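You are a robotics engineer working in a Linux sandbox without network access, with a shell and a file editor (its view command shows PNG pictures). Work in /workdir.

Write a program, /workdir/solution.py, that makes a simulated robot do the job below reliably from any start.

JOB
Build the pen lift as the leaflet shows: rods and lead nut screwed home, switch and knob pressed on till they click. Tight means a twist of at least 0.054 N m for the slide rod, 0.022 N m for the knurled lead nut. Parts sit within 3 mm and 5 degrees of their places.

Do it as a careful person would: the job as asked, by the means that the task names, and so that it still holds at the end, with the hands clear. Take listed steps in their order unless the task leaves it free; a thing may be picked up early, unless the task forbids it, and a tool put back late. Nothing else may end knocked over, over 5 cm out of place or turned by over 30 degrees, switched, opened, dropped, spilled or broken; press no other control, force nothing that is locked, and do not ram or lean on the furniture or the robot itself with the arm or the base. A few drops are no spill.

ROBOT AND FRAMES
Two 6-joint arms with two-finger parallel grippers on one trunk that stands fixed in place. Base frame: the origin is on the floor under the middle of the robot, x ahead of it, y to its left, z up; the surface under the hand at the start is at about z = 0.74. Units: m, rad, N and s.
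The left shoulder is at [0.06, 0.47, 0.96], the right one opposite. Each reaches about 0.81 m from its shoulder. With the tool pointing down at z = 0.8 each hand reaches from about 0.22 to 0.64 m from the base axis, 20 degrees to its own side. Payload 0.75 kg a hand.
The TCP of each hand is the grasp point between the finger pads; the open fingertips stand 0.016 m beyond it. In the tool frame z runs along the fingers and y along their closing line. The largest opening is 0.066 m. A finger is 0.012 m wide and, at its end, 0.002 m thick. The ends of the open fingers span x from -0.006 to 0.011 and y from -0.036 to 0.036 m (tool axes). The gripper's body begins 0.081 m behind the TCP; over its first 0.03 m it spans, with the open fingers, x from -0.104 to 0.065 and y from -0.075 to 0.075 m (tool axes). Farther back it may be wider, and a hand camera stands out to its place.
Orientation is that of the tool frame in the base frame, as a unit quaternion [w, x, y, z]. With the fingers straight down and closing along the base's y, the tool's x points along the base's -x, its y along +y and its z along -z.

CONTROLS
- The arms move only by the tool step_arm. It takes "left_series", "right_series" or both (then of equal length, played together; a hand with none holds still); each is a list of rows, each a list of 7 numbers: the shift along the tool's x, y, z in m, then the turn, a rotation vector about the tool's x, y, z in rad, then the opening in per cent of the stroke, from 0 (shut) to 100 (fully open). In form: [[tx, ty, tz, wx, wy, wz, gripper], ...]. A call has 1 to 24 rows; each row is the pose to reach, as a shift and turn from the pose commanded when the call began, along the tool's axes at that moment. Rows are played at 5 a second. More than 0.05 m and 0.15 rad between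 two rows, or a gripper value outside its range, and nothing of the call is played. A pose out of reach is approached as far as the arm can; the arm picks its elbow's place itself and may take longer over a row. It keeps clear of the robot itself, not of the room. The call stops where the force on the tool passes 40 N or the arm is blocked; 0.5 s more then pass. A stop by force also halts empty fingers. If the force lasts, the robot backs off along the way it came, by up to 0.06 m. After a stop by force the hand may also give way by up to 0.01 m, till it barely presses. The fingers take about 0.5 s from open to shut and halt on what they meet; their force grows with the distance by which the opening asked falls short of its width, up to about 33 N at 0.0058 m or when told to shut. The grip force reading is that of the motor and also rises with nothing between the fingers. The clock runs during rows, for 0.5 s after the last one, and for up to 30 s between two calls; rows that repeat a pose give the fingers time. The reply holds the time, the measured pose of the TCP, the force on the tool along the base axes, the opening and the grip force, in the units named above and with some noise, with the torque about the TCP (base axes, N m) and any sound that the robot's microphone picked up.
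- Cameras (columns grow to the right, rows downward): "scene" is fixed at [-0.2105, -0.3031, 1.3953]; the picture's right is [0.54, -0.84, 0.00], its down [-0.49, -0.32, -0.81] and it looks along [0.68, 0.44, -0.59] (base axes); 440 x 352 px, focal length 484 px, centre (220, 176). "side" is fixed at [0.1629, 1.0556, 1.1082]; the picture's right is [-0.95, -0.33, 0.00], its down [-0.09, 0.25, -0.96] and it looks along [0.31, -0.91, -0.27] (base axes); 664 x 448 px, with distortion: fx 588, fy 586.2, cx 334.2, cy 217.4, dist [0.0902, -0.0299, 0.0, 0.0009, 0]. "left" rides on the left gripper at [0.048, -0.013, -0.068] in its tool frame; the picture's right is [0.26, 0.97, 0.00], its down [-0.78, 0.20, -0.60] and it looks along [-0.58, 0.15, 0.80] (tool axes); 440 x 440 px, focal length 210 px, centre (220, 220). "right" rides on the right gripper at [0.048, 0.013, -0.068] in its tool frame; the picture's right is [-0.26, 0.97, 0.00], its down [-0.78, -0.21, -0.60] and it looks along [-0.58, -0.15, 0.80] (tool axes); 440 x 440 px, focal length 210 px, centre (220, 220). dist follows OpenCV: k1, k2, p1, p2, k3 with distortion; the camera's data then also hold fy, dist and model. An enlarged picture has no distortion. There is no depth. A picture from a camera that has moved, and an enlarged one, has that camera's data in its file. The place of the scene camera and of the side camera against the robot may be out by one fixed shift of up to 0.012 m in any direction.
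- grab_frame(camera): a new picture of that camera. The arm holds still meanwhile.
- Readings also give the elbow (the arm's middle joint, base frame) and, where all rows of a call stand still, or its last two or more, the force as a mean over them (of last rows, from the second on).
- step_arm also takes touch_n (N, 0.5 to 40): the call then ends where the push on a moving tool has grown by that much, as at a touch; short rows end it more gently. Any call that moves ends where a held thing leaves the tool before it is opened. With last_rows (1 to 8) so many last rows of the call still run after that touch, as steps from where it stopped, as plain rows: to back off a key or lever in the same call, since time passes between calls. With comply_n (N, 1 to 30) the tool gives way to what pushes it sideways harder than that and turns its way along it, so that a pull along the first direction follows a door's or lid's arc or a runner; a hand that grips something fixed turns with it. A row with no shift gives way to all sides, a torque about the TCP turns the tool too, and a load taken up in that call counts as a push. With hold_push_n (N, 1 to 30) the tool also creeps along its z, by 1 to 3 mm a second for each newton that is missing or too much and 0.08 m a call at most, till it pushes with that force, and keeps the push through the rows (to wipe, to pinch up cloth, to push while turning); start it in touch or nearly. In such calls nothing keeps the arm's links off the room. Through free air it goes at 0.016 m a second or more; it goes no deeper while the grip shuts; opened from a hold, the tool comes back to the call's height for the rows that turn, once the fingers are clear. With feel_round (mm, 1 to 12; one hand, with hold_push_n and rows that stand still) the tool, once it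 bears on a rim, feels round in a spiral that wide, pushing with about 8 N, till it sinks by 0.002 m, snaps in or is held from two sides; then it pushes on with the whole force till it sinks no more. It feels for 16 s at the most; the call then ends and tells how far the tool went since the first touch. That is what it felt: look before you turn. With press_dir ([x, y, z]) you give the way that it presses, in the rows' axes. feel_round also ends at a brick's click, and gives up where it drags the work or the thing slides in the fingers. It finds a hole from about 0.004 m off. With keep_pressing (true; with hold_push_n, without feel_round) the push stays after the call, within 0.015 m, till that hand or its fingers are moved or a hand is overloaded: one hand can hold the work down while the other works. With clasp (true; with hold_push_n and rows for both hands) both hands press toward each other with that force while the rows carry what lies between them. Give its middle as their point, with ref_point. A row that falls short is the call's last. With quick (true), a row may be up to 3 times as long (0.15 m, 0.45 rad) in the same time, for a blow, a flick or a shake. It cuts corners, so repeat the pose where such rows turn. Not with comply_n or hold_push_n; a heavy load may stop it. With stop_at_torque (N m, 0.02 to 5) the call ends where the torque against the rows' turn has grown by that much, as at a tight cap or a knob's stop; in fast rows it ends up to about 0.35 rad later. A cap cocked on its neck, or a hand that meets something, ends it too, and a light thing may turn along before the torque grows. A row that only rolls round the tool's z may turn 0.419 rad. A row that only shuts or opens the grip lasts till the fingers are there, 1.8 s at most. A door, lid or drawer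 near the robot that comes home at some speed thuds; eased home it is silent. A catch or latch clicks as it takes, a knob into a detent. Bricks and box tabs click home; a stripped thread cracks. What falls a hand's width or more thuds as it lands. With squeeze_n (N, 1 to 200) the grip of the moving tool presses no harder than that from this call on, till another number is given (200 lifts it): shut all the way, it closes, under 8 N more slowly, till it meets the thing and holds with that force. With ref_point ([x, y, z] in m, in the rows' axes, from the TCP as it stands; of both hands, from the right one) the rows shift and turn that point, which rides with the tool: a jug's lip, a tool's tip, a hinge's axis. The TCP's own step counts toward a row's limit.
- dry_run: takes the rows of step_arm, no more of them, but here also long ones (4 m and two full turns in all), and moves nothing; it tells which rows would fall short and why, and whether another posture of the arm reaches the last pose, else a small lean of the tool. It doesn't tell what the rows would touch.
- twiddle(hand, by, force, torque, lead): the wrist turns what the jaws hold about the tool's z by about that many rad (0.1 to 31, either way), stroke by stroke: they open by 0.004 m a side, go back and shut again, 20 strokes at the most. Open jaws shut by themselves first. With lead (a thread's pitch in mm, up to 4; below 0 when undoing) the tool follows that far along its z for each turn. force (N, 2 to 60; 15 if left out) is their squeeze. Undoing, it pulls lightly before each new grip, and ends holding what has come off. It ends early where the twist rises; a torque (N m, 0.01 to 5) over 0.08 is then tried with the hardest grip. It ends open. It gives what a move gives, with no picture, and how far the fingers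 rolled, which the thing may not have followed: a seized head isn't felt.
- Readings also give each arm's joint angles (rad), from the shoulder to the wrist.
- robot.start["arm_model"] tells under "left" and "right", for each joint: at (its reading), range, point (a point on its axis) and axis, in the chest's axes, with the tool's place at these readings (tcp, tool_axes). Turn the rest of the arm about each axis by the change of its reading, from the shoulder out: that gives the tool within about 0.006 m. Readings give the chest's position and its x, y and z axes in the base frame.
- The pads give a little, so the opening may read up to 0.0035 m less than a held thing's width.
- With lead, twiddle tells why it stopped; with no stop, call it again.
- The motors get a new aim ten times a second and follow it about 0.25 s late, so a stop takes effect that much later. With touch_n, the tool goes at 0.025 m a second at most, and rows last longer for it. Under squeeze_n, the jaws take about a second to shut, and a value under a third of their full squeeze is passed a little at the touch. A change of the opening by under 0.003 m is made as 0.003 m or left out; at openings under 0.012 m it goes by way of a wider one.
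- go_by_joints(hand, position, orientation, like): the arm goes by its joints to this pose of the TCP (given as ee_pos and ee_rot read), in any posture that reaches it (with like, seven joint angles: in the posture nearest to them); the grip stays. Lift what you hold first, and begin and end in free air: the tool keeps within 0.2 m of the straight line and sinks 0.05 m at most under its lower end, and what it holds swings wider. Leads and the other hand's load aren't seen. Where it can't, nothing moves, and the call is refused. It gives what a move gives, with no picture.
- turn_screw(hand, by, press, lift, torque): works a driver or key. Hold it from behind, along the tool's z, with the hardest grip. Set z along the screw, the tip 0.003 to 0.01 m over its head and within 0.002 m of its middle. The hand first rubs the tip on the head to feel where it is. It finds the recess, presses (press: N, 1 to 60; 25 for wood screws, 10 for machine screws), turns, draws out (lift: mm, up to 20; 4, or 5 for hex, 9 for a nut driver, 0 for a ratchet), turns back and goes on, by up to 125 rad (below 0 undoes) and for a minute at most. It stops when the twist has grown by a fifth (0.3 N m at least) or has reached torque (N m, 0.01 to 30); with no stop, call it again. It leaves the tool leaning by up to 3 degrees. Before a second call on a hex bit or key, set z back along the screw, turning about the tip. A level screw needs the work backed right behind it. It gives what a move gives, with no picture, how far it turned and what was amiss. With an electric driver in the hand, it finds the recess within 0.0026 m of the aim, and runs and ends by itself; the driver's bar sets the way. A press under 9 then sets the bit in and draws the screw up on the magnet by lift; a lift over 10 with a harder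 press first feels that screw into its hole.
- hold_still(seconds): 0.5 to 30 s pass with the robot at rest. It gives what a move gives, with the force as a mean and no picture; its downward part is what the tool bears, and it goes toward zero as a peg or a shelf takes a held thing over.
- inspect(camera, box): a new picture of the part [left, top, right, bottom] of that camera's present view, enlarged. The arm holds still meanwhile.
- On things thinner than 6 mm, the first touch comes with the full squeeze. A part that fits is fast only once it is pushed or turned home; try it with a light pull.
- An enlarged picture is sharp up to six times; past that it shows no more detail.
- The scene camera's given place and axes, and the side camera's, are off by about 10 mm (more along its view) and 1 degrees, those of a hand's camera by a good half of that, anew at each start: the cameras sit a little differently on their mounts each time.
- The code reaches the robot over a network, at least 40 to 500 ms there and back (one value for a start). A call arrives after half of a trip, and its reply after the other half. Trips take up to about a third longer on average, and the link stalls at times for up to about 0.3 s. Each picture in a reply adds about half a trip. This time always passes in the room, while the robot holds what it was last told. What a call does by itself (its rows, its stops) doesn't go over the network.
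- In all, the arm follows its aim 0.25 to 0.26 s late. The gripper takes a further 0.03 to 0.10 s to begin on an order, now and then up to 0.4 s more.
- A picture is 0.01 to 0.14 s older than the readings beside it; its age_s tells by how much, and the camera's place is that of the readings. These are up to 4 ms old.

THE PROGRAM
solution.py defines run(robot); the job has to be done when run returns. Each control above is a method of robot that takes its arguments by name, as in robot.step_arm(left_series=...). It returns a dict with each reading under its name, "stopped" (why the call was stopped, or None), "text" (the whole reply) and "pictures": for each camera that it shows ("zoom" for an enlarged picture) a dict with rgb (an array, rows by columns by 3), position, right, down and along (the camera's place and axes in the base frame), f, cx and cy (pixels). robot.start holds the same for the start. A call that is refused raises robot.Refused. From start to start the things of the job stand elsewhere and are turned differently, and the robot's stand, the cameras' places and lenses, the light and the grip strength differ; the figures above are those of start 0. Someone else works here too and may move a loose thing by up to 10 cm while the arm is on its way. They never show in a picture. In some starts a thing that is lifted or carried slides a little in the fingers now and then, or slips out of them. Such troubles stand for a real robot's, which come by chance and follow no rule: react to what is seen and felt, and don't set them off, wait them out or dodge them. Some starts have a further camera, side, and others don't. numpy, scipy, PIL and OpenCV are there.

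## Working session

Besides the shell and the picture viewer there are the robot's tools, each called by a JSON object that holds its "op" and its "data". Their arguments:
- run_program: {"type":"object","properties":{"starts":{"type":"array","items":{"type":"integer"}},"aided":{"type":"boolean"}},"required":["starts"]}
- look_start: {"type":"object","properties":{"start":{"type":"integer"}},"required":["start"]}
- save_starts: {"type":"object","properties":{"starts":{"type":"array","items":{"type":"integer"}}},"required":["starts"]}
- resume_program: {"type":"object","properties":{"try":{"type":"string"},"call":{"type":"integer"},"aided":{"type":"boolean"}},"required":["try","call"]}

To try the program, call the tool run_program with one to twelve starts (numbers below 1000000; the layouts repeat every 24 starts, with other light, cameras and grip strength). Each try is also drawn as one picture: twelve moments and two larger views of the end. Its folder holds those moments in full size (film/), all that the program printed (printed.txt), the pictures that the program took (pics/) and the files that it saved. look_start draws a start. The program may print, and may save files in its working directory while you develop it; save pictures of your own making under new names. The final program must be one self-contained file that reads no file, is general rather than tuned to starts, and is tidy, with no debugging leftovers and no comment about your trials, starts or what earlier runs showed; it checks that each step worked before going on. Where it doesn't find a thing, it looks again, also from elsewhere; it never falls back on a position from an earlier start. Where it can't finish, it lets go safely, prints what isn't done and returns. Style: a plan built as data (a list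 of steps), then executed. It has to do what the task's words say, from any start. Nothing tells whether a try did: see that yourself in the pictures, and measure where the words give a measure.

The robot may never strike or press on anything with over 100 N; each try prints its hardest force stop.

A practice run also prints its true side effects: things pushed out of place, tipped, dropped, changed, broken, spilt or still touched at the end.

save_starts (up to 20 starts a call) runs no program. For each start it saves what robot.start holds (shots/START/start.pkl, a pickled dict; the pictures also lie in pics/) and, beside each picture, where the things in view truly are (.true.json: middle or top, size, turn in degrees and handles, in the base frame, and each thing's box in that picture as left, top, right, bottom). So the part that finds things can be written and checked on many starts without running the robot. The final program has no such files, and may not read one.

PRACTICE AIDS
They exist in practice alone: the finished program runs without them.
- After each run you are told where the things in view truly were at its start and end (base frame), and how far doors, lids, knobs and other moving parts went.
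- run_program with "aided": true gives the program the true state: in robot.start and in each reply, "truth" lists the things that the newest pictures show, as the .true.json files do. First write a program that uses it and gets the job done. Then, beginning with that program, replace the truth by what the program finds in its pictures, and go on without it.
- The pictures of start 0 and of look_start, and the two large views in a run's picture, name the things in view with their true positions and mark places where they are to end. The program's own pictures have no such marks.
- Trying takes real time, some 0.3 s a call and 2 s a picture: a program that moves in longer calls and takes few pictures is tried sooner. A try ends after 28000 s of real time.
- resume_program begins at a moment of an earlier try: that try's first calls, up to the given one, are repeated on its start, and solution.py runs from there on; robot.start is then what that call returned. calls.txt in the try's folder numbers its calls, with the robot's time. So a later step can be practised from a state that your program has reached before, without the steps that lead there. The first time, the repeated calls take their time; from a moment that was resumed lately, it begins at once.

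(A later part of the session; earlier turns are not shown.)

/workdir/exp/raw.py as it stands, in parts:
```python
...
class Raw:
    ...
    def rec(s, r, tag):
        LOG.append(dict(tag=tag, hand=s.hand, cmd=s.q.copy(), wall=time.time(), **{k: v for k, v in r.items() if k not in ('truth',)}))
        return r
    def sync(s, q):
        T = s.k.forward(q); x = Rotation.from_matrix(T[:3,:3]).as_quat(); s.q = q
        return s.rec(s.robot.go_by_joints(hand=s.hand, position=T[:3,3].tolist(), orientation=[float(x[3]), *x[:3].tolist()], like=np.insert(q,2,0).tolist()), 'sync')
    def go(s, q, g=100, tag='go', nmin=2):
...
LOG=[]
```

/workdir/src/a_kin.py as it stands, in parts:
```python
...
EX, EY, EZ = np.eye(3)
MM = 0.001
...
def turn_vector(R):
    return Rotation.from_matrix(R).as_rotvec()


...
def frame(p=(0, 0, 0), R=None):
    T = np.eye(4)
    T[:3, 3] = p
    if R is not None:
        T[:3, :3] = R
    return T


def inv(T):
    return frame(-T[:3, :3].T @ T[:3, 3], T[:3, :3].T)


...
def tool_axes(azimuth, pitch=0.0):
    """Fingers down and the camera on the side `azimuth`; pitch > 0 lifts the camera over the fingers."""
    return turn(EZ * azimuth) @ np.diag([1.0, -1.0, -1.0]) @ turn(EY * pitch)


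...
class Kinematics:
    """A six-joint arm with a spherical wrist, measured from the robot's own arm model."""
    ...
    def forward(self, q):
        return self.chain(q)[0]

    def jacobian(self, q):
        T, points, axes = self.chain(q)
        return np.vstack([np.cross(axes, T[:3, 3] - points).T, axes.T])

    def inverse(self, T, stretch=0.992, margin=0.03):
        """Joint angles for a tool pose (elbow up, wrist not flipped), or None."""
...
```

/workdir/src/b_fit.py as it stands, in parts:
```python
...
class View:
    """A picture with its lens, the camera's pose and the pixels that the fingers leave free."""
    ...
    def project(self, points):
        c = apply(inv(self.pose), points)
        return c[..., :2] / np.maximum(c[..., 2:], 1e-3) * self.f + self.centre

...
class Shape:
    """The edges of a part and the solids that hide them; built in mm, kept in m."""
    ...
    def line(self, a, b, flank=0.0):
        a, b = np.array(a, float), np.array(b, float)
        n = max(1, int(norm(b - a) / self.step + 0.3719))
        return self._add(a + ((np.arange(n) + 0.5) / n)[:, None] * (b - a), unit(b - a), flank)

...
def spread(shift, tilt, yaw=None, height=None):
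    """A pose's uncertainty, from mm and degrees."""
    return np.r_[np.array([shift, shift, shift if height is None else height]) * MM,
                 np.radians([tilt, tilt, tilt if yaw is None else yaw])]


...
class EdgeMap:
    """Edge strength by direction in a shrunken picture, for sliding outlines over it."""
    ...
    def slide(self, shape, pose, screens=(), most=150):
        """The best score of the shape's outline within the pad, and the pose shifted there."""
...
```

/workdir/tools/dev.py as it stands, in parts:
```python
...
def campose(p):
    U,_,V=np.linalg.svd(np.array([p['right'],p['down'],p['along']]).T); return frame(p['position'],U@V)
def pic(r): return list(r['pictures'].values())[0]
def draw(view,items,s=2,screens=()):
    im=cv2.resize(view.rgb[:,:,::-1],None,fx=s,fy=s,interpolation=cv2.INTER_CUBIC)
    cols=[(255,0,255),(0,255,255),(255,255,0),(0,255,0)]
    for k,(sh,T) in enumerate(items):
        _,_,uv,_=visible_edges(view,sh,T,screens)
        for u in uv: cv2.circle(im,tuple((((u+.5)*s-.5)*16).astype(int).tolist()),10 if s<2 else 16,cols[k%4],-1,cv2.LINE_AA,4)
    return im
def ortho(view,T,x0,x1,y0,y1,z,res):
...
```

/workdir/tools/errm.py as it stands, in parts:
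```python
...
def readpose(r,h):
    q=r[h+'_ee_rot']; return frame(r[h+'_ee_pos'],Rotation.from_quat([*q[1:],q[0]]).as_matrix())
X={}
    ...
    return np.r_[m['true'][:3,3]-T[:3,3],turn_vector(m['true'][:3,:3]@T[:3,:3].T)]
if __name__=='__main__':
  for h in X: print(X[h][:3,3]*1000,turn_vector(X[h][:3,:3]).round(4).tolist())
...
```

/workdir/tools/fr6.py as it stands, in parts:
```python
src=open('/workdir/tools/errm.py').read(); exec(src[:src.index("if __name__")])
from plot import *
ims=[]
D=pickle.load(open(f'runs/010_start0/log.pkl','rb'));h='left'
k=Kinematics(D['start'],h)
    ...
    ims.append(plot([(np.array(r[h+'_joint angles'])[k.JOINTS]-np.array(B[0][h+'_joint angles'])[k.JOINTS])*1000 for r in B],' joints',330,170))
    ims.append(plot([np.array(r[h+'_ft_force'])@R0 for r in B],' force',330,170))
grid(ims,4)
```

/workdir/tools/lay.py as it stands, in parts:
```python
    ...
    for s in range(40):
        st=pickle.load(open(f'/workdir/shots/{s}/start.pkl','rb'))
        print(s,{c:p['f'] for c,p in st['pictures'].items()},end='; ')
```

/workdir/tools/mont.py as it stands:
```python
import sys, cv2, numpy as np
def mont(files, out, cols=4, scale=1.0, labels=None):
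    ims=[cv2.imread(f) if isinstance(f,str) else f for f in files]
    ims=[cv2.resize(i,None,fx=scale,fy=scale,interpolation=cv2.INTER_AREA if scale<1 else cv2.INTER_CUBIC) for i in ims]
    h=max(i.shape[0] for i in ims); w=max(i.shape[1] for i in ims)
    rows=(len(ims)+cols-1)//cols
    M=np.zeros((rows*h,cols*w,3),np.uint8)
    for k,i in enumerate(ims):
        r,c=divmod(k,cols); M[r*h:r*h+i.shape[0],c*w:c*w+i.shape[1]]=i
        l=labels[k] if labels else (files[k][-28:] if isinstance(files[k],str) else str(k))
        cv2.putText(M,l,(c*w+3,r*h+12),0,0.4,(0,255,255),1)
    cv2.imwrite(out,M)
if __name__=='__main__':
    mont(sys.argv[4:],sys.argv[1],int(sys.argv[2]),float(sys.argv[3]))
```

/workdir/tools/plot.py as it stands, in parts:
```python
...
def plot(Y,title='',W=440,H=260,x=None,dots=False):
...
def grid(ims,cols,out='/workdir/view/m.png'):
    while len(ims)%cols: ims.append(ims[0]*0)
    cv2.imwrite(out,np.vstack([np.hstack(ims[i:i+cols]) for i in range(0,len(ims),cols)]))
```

View /workdir/view/m.png

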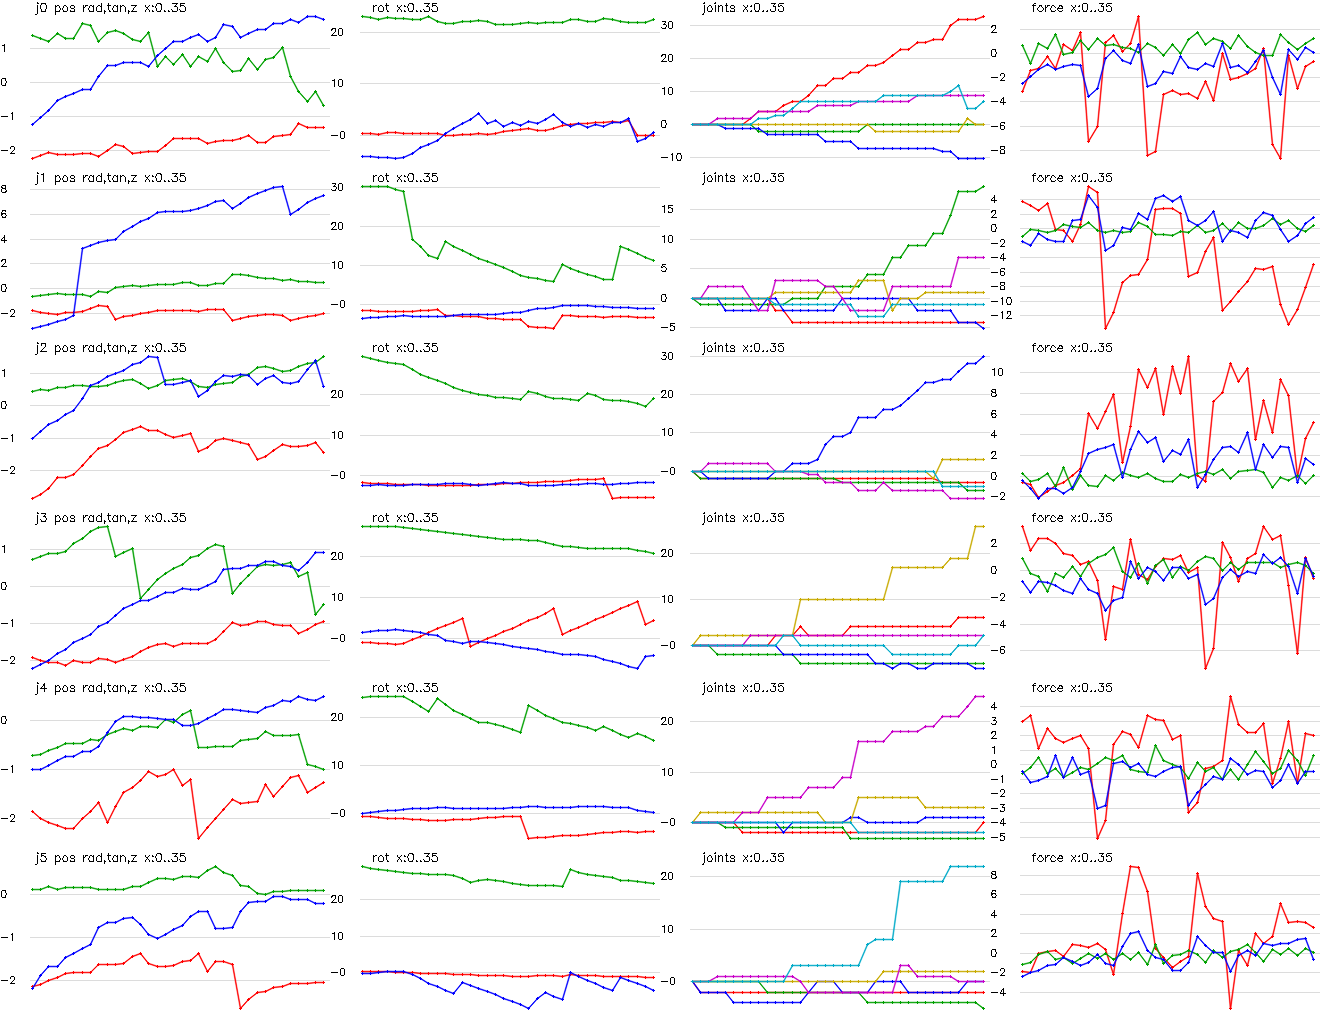

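```bash
cd /workdir && rm view/m.png; cat > tools/fr7.py <<'E'
src=open('/workdir/tools/errm.py').read(); exec(src[:src.index("if __name__")])
from plot import *
ims=[]
def tq(r,k,h):
    q=k.inverse(campose(r['cam'])@inv(X[h]) if 'cam' in r else readpose(r,h),1,-1)
    return q,k.jacobian(q).T@np.r_[r[h+'_ft_force'],r[h+'_torque']]
D=pickle.load(open(f'runs/010_start0/log.pkl','rb'));h='left'
k=Kinematics(D['start'],h)
S=[r for r in D['log'] if r['tag'] not in('go','sync')]
Q,Tq=map(np.array,zip(*[tq(r,k,h) for r in S])); C=np.array([r['cmd'] for r in S])
for j in range(6):
    kp=[43,265,227,78,37,10.4][j]
    ims.append(plot(np.c_[(Q-C)[:,j]*1000,Tq[:,j]/kp*1000],'joint %d e(red) tau/kp'%j,1300,150))
grid(ims,1)
E
python3 tools/fr7.py
```

```text
(no output)
```

View /workdir/view/m.png

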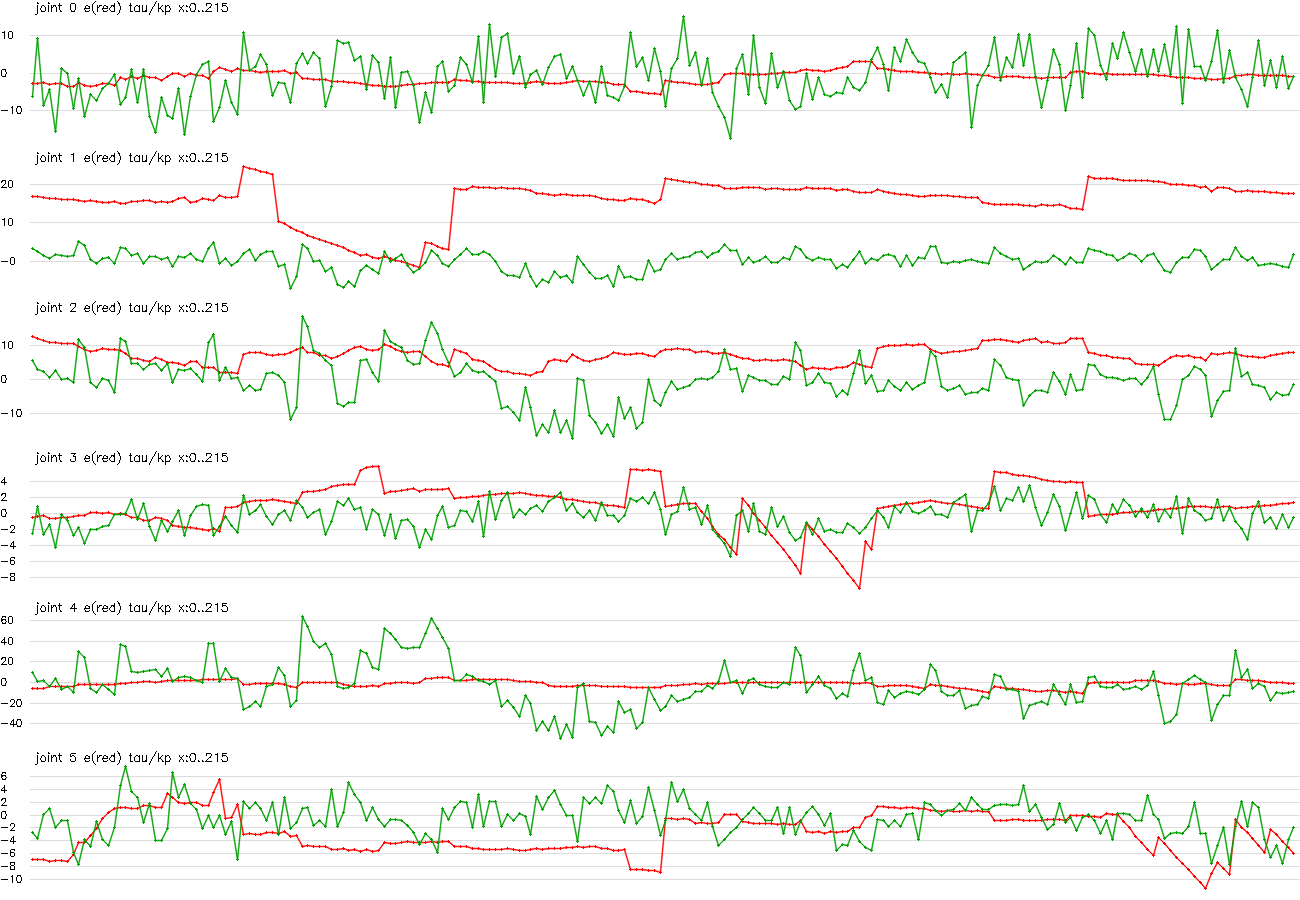

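```bash
cd /workdir && cat > exp/e6.py <<'E'
def play(s,qs,tag,g=100,**kw):
    T0=inv(s.k.forward(s.q)); rows=[]
    for q in qs:
        T=T0@s.k.forward(q); rows.append([*T[:3,3].tolist(),*turn_vector(T[:3,:3]).tolist(),g])
    s.q=qs[-1]
    return s.rec(s.robot.step_arm(**{s.hand+'_series': rows},**kw),tag)
def run(robot):
    a=Raw(robot,'left'); np.set_printoptions(precision=2,suppress=True)
    try:
        q0=a.k.inverse(frame([0.42,0.2,0.9],tool_axes(np.pi)))
        sg=np.array([1,1,-1,1,1,1]); d=sg*np.array([.025,.06,.045,.025,.025,.025])
        q1=a.k.inverse(frame([0.42,0.2,0.94],tool_axes(np.pi)))
        a.go(q0)
        M={'gbj':lambda:(a.sync(q0-d),a.sync(q0)),
           'fast':lambda:(a.go(q0-d),play(a,[q0-d/2,q0],'f')),
           'slow':lambda:(a.go(q0-d),play(a,[q0-d*s for s in np.linspace(1,0,12)**2],'s')),
           'zfast':lambda:(a.go(q1),play(a,[(q0+q1)/2,q0],'f')),
           'zslow':lambda:(a.go(q1),play(a,[q0+(q1-q0)*s for s in np.linspace(1,0,12)**2],'s')),
           'zgbj':lambda:(a.go(q1),a.sync(q0)),
           'ztouch':lambda:(a.go(q1),play(a,[(q0+q1)/2,q0],'f',touch_n=30)),
           }
        for n,f in M.items():
            a.sync(q0); t=time.time()
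            R=[f()[1] for i in range(10)]
            P=np.array([r['left_ee_pos'] for r in R])-[0.42,0.2,0.9]; J=np.array([r['left_joint angles'] for r in R])[:,a.k.JOINTS]-q0
            print(n,P.mean(0)*1000,P.std(0)*1000,J.mean(0)*1000,J.std(0)*1000,round((R[-1]['clock']-R[0]['clock'])/9,1),round((time.time()-t)/10,1))
    finally:
        pickle.dump(dict(log=LOG,start=robot.start),open('log.pkl','wb'))
E
cat src/a_kin.py exp/raw.py exp/e6.py > solution.py
```

```text
(no output)
```

{"op": "run_program", "data": {"starts": [0], "aided": true}}

```text
start 0: the program ran to its end; ended at 235 s after 149 calls; force stops 0; side effects: none; picture: runs/011_start0/film.png
truly, at the start (base frame, m): pen lift base middle [0.507, 0.233, 0.755], turned -102.0 degrees; lead screw motor middle [0.67, 0.546, 0.817], turned -27.0 degrees; pen carriage middle [0.373, 0.44, 0.759], turned -90.0 degrees; stop sleeve middle [0.504, 0.496, 0.766], turned -147.0 degrees; linear bearing middle [0.298, -0.144, 0.754], turned -13.0 degrees; rubber bumper middle [0.47, 0.058, 0.754], turned -90.0 degrees; stop sleeve middle [0.443, 0.473, 0.766], turned -90.0 degrees; linear bearing middle [0.409, -0.076, 0.763], turned 63.0 degrees; rubber bumper middle [0.47, 0.0, 0.754], turned -90.0 degrees; top bridge middle [0.406, 0.055, 0.763], turned -153.0 degrees; red-sealed bearing middle [0.47, -0.056, 0.758], turned -90.0 degrees; plotter pen middle [0.447, 0.386, 0.803], turned -90.0 degrees; copper pen weight middle [0.609, 0.165, 0.747], turned -172.0 degrees; slide rod middle [0.511, 0.453, 0.81], turned -90.0 degrees; slide rod middle [0.511, 0.388, 0.81], turned -90.0 degrees; knurled lead nut middle [0.272, -0.073, 0.748], turned 53.0 degrees
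truly, at the end (base frame, m): pen lift base middle [0.507, 0.233, 0.755], turned -102.0 degrees; lead screw motor middle [0.67, 0.546, 0.817], turned -27.0 degrees; pen carriage middle [0.373, 0.44, 0.759], turned -90.0 degrees; stop sleeve middle [0.504, 0.496, 0.766], turned -147.0 degrees; linear bearing middle [0.298, -0.144, 0.754], turned -13.0 degrees; rubber bumper middle [0.47, 0.058, 0.754], turned -90.0 degrees; stop sleeve middle [0.443, 0.473, 0.766], turned -90.0 degrees; linear bearing middle [0.409, -0.076, 0.763], turned 63.0 degrees; rubber bumper middle [0.47, 0.0, 0.754], turned -90.0 degrees; top bridge middle [0.406, 0.055, 0.763], turned -153.0 degrees; red-sealed bearing middle [0.47, -0.056, 0.758], turned -90.0 degrees; plotter pen middle [0.447, 0.386, 0.803], turned -90.0 degrees; copper pen weight middle [0.609, 0.165, 0.747], turned -172.0 degrees; slide rod middle [0.511, 0.453, 0.81], turned -90.0 degrees; slide rod middle [0.511, 0.388, 0.81], turned -90.0 degrees; knurled lead nut middle [0.272, -0.073, 0.748], turned 53.0 degrees
gbj [-2.3   4.25 -5.05] [0.24 0.26 0.29] [-3.4   1.43 15.96 -1.1  -3.08 -6.1 ] [1.58 2.4  2.97 2.3  4.66 2.62] 2.2 2.4
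fast [-2.59  3.37 -4.61] [0.34 0.65 0.61] [-1.4   2.33 13.26 -3.5   0.12 -1.1 ] [2.07 2.21 3.09 2.38 3.95 2.42] 2.5 2.8
slow [-2.47  3.36 -4.93] [0.37 0.33 0.22] [-1.    3.03 13.06 -4.6  -0.78 -2.3 ] [1.02 1.4  2.54 3.1  3.07 1.17] 4.5 4.7
zfast [ 0.11 -0.06 -0.15] [0.54 0.57 0.67] [ 0.1   3.83 -5.74 -0.2   7.52 -3.7 ] [0.8  2.33 2.89 0.6  1.66 1.25] 2.6 2.5
zslow [-0.39 -0.01 -0.81] [0.28 0.15 0.26] [ 0.5   3.43 -2.84  0.    5.12 -4.5 ] [0.   1.4  1.68 0.   0.49 0.  ] 4.5 4.5
zgbj [-0.12 -0.14  0.1 ] [0.22 0.16 0.27] [ 0.5   3.23 -5.54  0.    7.52 -4.5 ] [0.   0.89 1.55 0.   1.08 0.  ] 2.5 2.4
ztouch [-0.2  -0.26 -0.99] [0.5  0.42 0.59] [ 0.5   4.73 -3.84  2.    4.82 -4.5 ] [0.   1.91 3.23 0.   1.58 0.  ] 3.7 4.8
```

```bash
cd /workdir && rm -f view/m.png; python3 - <<'E'
import sys,pickle
sys.path.insert(0,'/workdir/tools')
from mont import mont
L=pickle.load(open('runs/006_start0/log.pkl','rb'))['log']
S=[]
for n in 'base carriage sleeve plotter rod motor bridge bumper red- linear nut switch knob'.split():
    Z=[(i,r) for i,r in enumerate(L) if r['tag']=='zoom '+n]; S+=[Z[0],Z[3]]
S+=[(i,r) for i,r in enumerate(L) if r['tag']=='wide bumper'][:2]
mont([list(r['pictures'].values())[0]['rgb'][:,:,::-1].copy() for i,r in S],'view/m.png',7,0.55,['%d %s'%(i,r['tag']) for i,r in S])
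E
```

```text
(no output)
```

View /workdir/view/m.png

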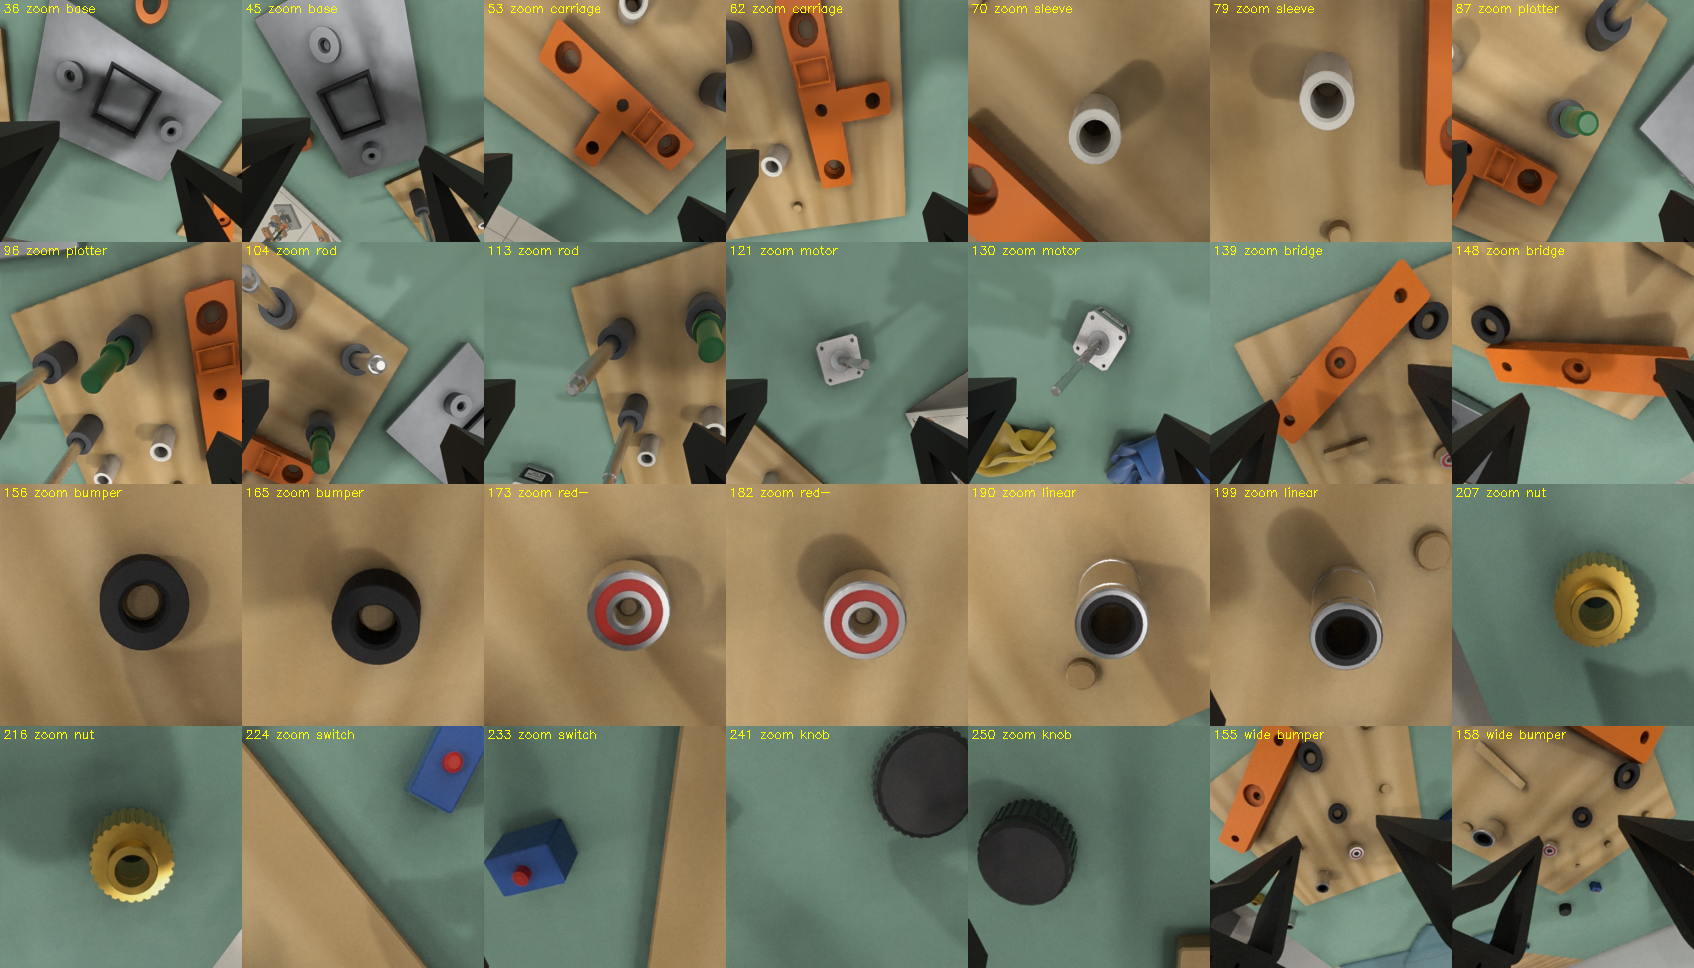

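```bash
cd /workdir && cat > tools/fr8.py <<'E'
src=open('/workdir/tools/errm.py').read(); exec(src[:src.index("if __name__")])
np.set_printoptions(precision=1)
D=pickle.load(open('runs/011_start0/log.pkl','rb'));h='left'
k=Kinematics(D['start'],h); L=D['log']
for r in L[4:24:2]+[x for x in L if x['tag']=='s'][:10]:
    T=readpose(r,h); C=k.forward(r['cmd']); qj=np.array(r[h+'_joint angles'])[k.JOINTS]
    print(r['tag'],(T[:3,3]-C[:3,3])*1000,turn_vector(T[:3,:3]@C[:3,:3].T)*1000,(qj-r['cmd'])*1000,(k.inverse(T)-r['cmd'])*1000,(k.forward(qj)[:3,3]-T[:3,3])*1000)
E
python3 tools/fr8.py
```

```text
sync [-2.8  3.6 -4.8] [12.  6. -2.] [ 0.5 -0.8 17.5 -7.  -4.3 -1.5] [ 0.   0.  17.4 -6.5 -5.4  0.5] [-0.2  0.   0.3]
sync [-2.1  4.5 -5.1] [10. 12. -2.] [-4.5  3.2 15.5  0.  -1.3 -6.5] [-4.9  2.7 14.1 -1.  -1.2 -6.5] [-0.6 -0.  -0.6]
sync [-2.2  4.6 -4.9] [10. 12. -2.] [-4.5  3.2 13.5  0.   2.7 -8.5] [-4.9  2.  14.5 -1.  -0.9 -6.5] [-0.6 -0.  -0.2]
sync [-2.3  4.1 -5.1] [ 8.  6. -2.] [-2.5 -0.8 18.5 -2.  -8.3 -6.5] [-3.  -0.8 19.7 -3.1 -9.3 -3.8] [-0.1 -0.4  0.3]
sync [-2.3  4.3 -5.4] [10. 12. -2.] [-4.5  3.2 15.5  0.  -1.3 -8.5] [-4.2  3.  14.8 -1.  -2.1 -5.9] [-0.4  0.2 -0.3]
sync [-2.4  4.2 -4.8] [ 4.  8. -2.] [-4.5 -1.8 20.5  2.  -9.3 -8.5] [-5.  -2.1 20.7  1.7 -9.8 -7.7] [-0.2 -0.2 -0.1]
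sync [-2.   4.2 -5.4] [ 6.  6. -4.] [ -4.5  -1.8  20.5   0.  -11.3  -8.5] [ -4.3  -0.5  20.4  -1.4 -11.5  -7.8] [-0.1 -0.1  0.5]
sync [-2.6  4.3 -4.6] [10. 10.  2.] [-2.5  1.2 13.5 -2.   0.7 -1.5] [-3.3  0.2 16.4 -2.2 -2.6 -0.5] [-0.1 -0.4  0.3]
sync [-2.   4.4 -5.5] [10. 14.  0.] [-4.5  5.2 11.5  0.   0.7 -6.5] [-5.3  4.6 12.4  0.3  0.1 -5.5] [-0.1 -0.3  0. ]
sync [-2.3  4.3 -4.9] [12. 12.  0.] [-2.5  3.2 13.5 -2.   0.7 -4.5] [-3.5  3.1 12.8 -2.7  0.9 -2.5] [-0.5 -0.4 -0.2]
s [-2.6  3.8 -4.8] [12.  6. -4.] [-1.5  1.2 15.5 -7.  -4.3 -2.5] [-0.6  0.1 17.2 -6.5 -5.3 -2.1] [ 0.5  0.2 -0. ]
s [-2.4  3.4 -5.1] [14.  8. -2.] [-1.5  3.2 13.5 -5.  -1.3  0.5] [ 0.   3.5 12.9 -6.9 -1.5  0.7] [ 0.   0.4 -0.1]
s [-2.4  3.5 -4.8] [14.  6. -6.] [ 0.5  3.2 13.5 -7.  -2.3 -2.5] [ 0.4  1.9 14.3 -8.3 -3.  -2.4] [-0.1 -0.3 -0.4]
s [-2.7  3.5 -5.5] [12.  6. -6.] [ 0.5  1.2 17.5 -7.  -4.3 -2.5] [ 0.1  1.4 17.7 -6.5 -7.1 -3.4] [-0.4  0.2  0.1]
s [-2.   3.6 -4.9] [12.  6. -6.] [-1.5  3.2 13.5 -5.  -2.3 -4.5] [-1.1  2.1 14.3 -6.5 -4.5 -4.5] [-0.2  0.1 -0.3]
s [-2.8  3.1 -4.9] [12.  6. -4.] [ 0.5  1.2 15.5 -7.  -2.3 -1.5] [ 0.9  1.1 16.  -6.5 -5.1 -0.6] [-0.1  0.5  0.1]
s [-3.   2.8 -4.8] [10. 14.  0.] [-1.5  5.2  8.5  0.   4.7 -2.5] [-1.2  4.2 10.6  0.4  2.4 -1.3] [0.3 0.1 0.1]
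s [-2.4  3.1 -4.7] [12.  8. -4.] [-1.5  3.2 11.5 -3.   0.7 -2.5] [-0.2  2.8 12.6 -5.2 -1.7 -2.2] [-0.   0.3  0.1]
s [-2.7  3.  -5. ] [10. 14.  0.] [-2.5  5.2 10.5  2.   4.7 -2.5] [-1.9  4.8 10.3  0.4  2.1 -2.1] [-0.5  0.3 -0.2]
s [-1.7  3.8 -4.8] [14.  6. -4.] [-1.5  3.2 11.5 -7.  -1.3 -2.5] [-1.1  3.1 12.4 -8.3 -2.3 -1.9] [ 0.  -0.1  0.2]
```

```bash
cd /workdir && rm -f view/m.png; cat > tools/fg.py <<'E'
src=open('/workdir/tools/errm.py').read(); exec(src[:src.index("if __name__")])
D=pickle.load(open('runs/007_start0/log.pkl','rb')); L=D['log']
K={h:Kinematics(D['start'],h) for h in X}; dq=dict(left=np.array([13,1,6,-47,-11,-5])*1e-3,right=np.array([-6,1.4,4.5,22,-3,15])*1e-3)
ims=[]
for i,tip,pl in ((118,(905/0.9-1005+224,76/0.9),'x'),(122,None,'y'),(126,None,'y')):
    r=L[i-1]; T=K['left'].forward(K['left'].inverse(readpose(r,'left'),1,-1)+dq['left'])
    p=pic(L[i]); C=K['right'].forward(K['right'].inverse(campose(p)@inv(X['right']),1,-1)+dq['right'])@X['right']
    v=View(p,inv(T)@C); v.rgb=(255*(v.rgb/255.)**0.5).astype(np.uint8); print(v.pose[:3,3]*1000,r['left_gripper_width'])
    F=frame(R=np.array([EX,EZ,-EY]).T if pl=='x' else np.array([EY,EZ,EX]).T)
    ims.append(ortho(v,F,-115,85,-170,30,0,0.39) if pl=='x' else ortho(v,F,-100,100,-170,30,0,0.39))
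cv2.imwrite('view/m.png',np.hstack(ims))
E
python3 tools/fg.py
```

```text
[   5.55 -217.79    3.6 ] 0.02
[-217.15   -7.23    5.21] 0.02
[216.74   3.91   6.24] 0.02
```

View /workdir/view/m.png

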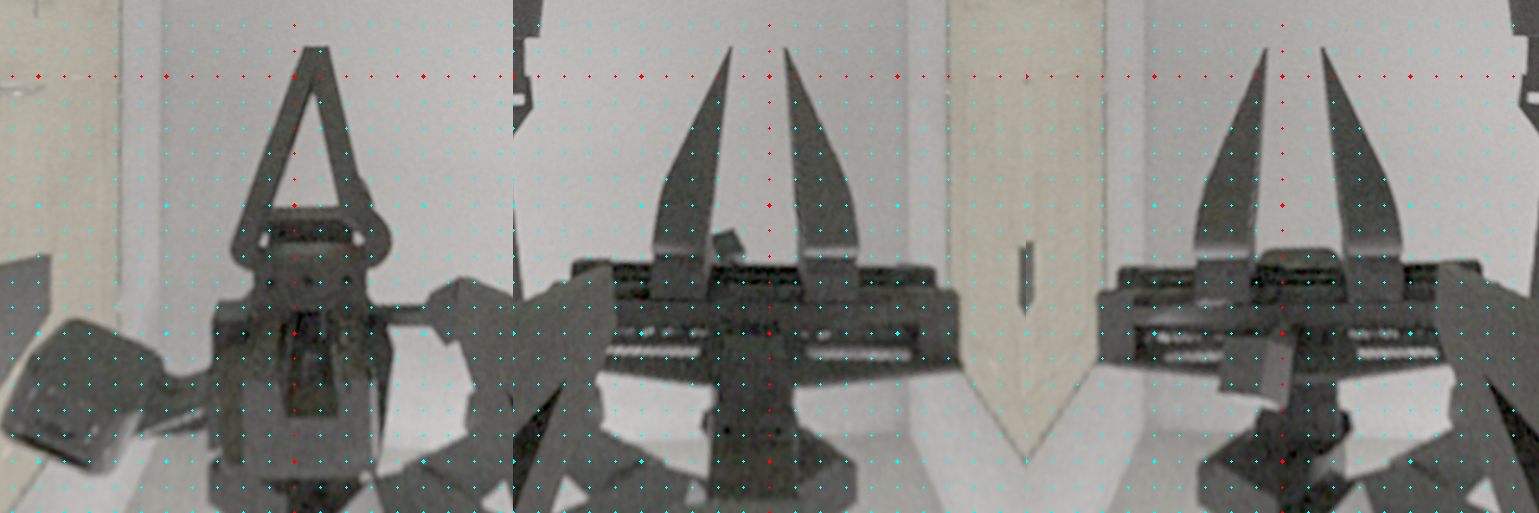

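```bash
cd /workdir && rm -f view/m.png; cat > src/c_hand.py <<'E'


# ---------------------------------------------------------------- the gripper's shape

STROKE = 66 * MM
PADS = np.array([3.3, 0.0, 15.3]) * MM
# Sections of a finger in mm: z, least and greatest x, inner and outer y beyond half the opening.
FINGER = np.array([[15.3, -1.6, 8.3, 0.0, 2.0], [-20, -14.3, 15.4, 3.5, 15.5], [-38, -21, 20.5, 5.3, 22.5],
                   [-52, -25, 28, 6.7, 25], [-64, -24, 27, 8, 25], [-81, -18, 21, 8, 26]])


def finger_corners(width, side, sections=FINGER):
    corners = [[[x, side * (y + width / 2 / MM), z] for x, y in ((x0, y0), (x1, y0), (x1, y1), (x0, y1))]
               for z, x0, x1, y0, y1 in sections]
    return np.array(corners) * MM


def finger_outline(width):
    """The edges of the fingers that the hand's own camera sees against the room."""
    shape = Shape(1.0)
    for side in (-1, 1):
        y = width / 2 / MM - 0.07
        inner, outer = np.array([-1.59, side * y, 15.34]), np.array([8.25, side * (y + 2.03), 15.34])
        shape.line(inner, [8.25, side * y, 15.34])
        shape.line(inner, inner + 55 * np.array([-0.359, side * 0.101, -1]))
        shape.line(outer, outer + 36 * np.array([0.199, side * 0.443, -1]))
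    return shape


def free_of_fingers(view, width):
    """The pixels not covered by the fingers; the view's pose is given in the tool frame."""
    covered = np.zeros(view.rgb.shape[:2], np.uint8)
    for side in (-1, 1):
        uv = np.clip(view.project(finger_corners(width, side)), -3e4, 3e4)
        for pair in zip(uv, uv[1:]):
            cv2.fillConvexPoly(covered, cv2.convexHull(np.vstack(pair).round().astype(np.int32)), 1)
    grow = 2 * int(1.5 + view.f / 250) + 1
    return cv2.dilate(covered, np.ones((grow, grow), np.uint8)) == 0


def fit_camera_mount(picture, nominal, width):
    """Where the camera truly sits in the tool frame, judged from the fingers in its picture."""
    view, shape = View(picture, nominal), finger_outline(width)
    edges = EdgeMap(view, 0.5, 50)
    guesses = [edges.slide(shape, frame(nominal[:3, :3] @ [x, y, z]))
               for x in (-0.008, 0, 0.008) for y in (-0.008, 0, 0.008) for z in np.arange(-7, 8) * 0.003]
    guesses.sort(key=lambda guess: -guess[0])
    fits = [Fit([view], shape, np.eye(4), spread(10, 1), start, 3 * MM, pivot=nominal[:3, 3])
            for _, start in guesses[:4]]
    best = max(fits, key=lambda fit: fit.support * fit.count)
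    return inv(best.pose) @ nominal, best.support
E
cat > tools/t_mount.py <<'E'
src=open('/workdir/tools/errm.py').read(); exec(src[:src.index("if __name__")])
np.set_printoptions(precision=1)
ims=[]; out=[]
for s in range(40):
    st=pickle.load(open(f'shots/{s}/start.pkl','rb'))
    for h in X:
        t=time.time(); E,sup=fit_camera_mount(st['pictures'][h],X[h],st[h+'_gripper_width']); d=inv(X[h])@E
        out.append(np.r_[d[:3,3]*1000,turn_vector(d[:3,:3])*1000,sup*10,time.time()-t])
        if s in(0,24,13): print(s,h,out[-1])
        v=View(st['pictures'][h],E); v.rgb=v.rgb.copy(); fr=free_of_fingers(v,0.0659); v.rgb[~fr,0]=120
        ims.append((sup,draw(v,[(finger_outline(0.0659),np.eye(4))],1)))
out=np.array(out); print(out.mean(0),out.std(0),out.min(0),out.max(0),sep='\n')
L=pickle.load(open('runs/007_start0/log.pkl','rb'))['log']
for i in (5,8,11,14):
    E,sup=fit_camera_mount(pic(L[i]),X['left'],L[i-1]['left_gripper_width']);d=inv(X['left'])@E; print(np.r_[d[:3,3]*1000,turn_vector(d[:3,:3])*1000,sup*10])
    if i==5: E0=E
ims=[i for s,i in sorted(ims,key=lambda a:a[0])[:2]]
for i in (14,12):
    v=View(pic(L[i]),E0); v.rgb=v.rgb.copy(); w=L[i-1-(i==12)]['left_gripper_width']; v.rgb[~free_of_fingers(v,w),0]=120; ims.append(draw(v,[(finger_outline(w),np.eye(4))],1))
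mont(ims,'view/m.png',4,0.9)
E
python3 tools/t_mount.py
```

```text
0 left [ 1.9  6.8 -1.3  4.5 -2.1 13.8  9.5  0.2]
0 right [ -3.6   0.1  -1.5   5.3 -13.9   9.2   9.8   0.2]
13 left [ 0.2 -4.8  1.7 -4.2  3.5 -8.8  9.7  0.1]
13 right [  4.3  -2.6   7.4   3.4 -10.6 -13.1   9.8   0.1]
24 left [ 3.2 -0.  -0.9  5.9  6.1  0.9  9.7  0.1]
24 right [  4.5   5.9 -12.2  -5.3  -0.2   3.9   9.8   0.1]
[-0.   0.1  1.7 -2.2 -0.1 -0.6  9.7  0.1]
[3.3 3.2 6.3 6.  6.8 5.7 0.1 0. ]
[ -7.9  -7.  -12.7 -17.6 -15.3 -15.6   9.2   0.1]
[ 7.4  7.1 18.3 10.2 17.2 13.8  9.9  0.2]
[ 1.8  6.8 -1.3  4.2 -0.8 13.6  9.9]
[ 1.8  6.8 -1.1  4.8 -0.6 13.3  9.9]
[ 1.8  6.8 -0.7  6.   0.1 13.   9.8]
[ 1.8  6.7 -0.2  6.3  0.5 12.4  9.8]
```

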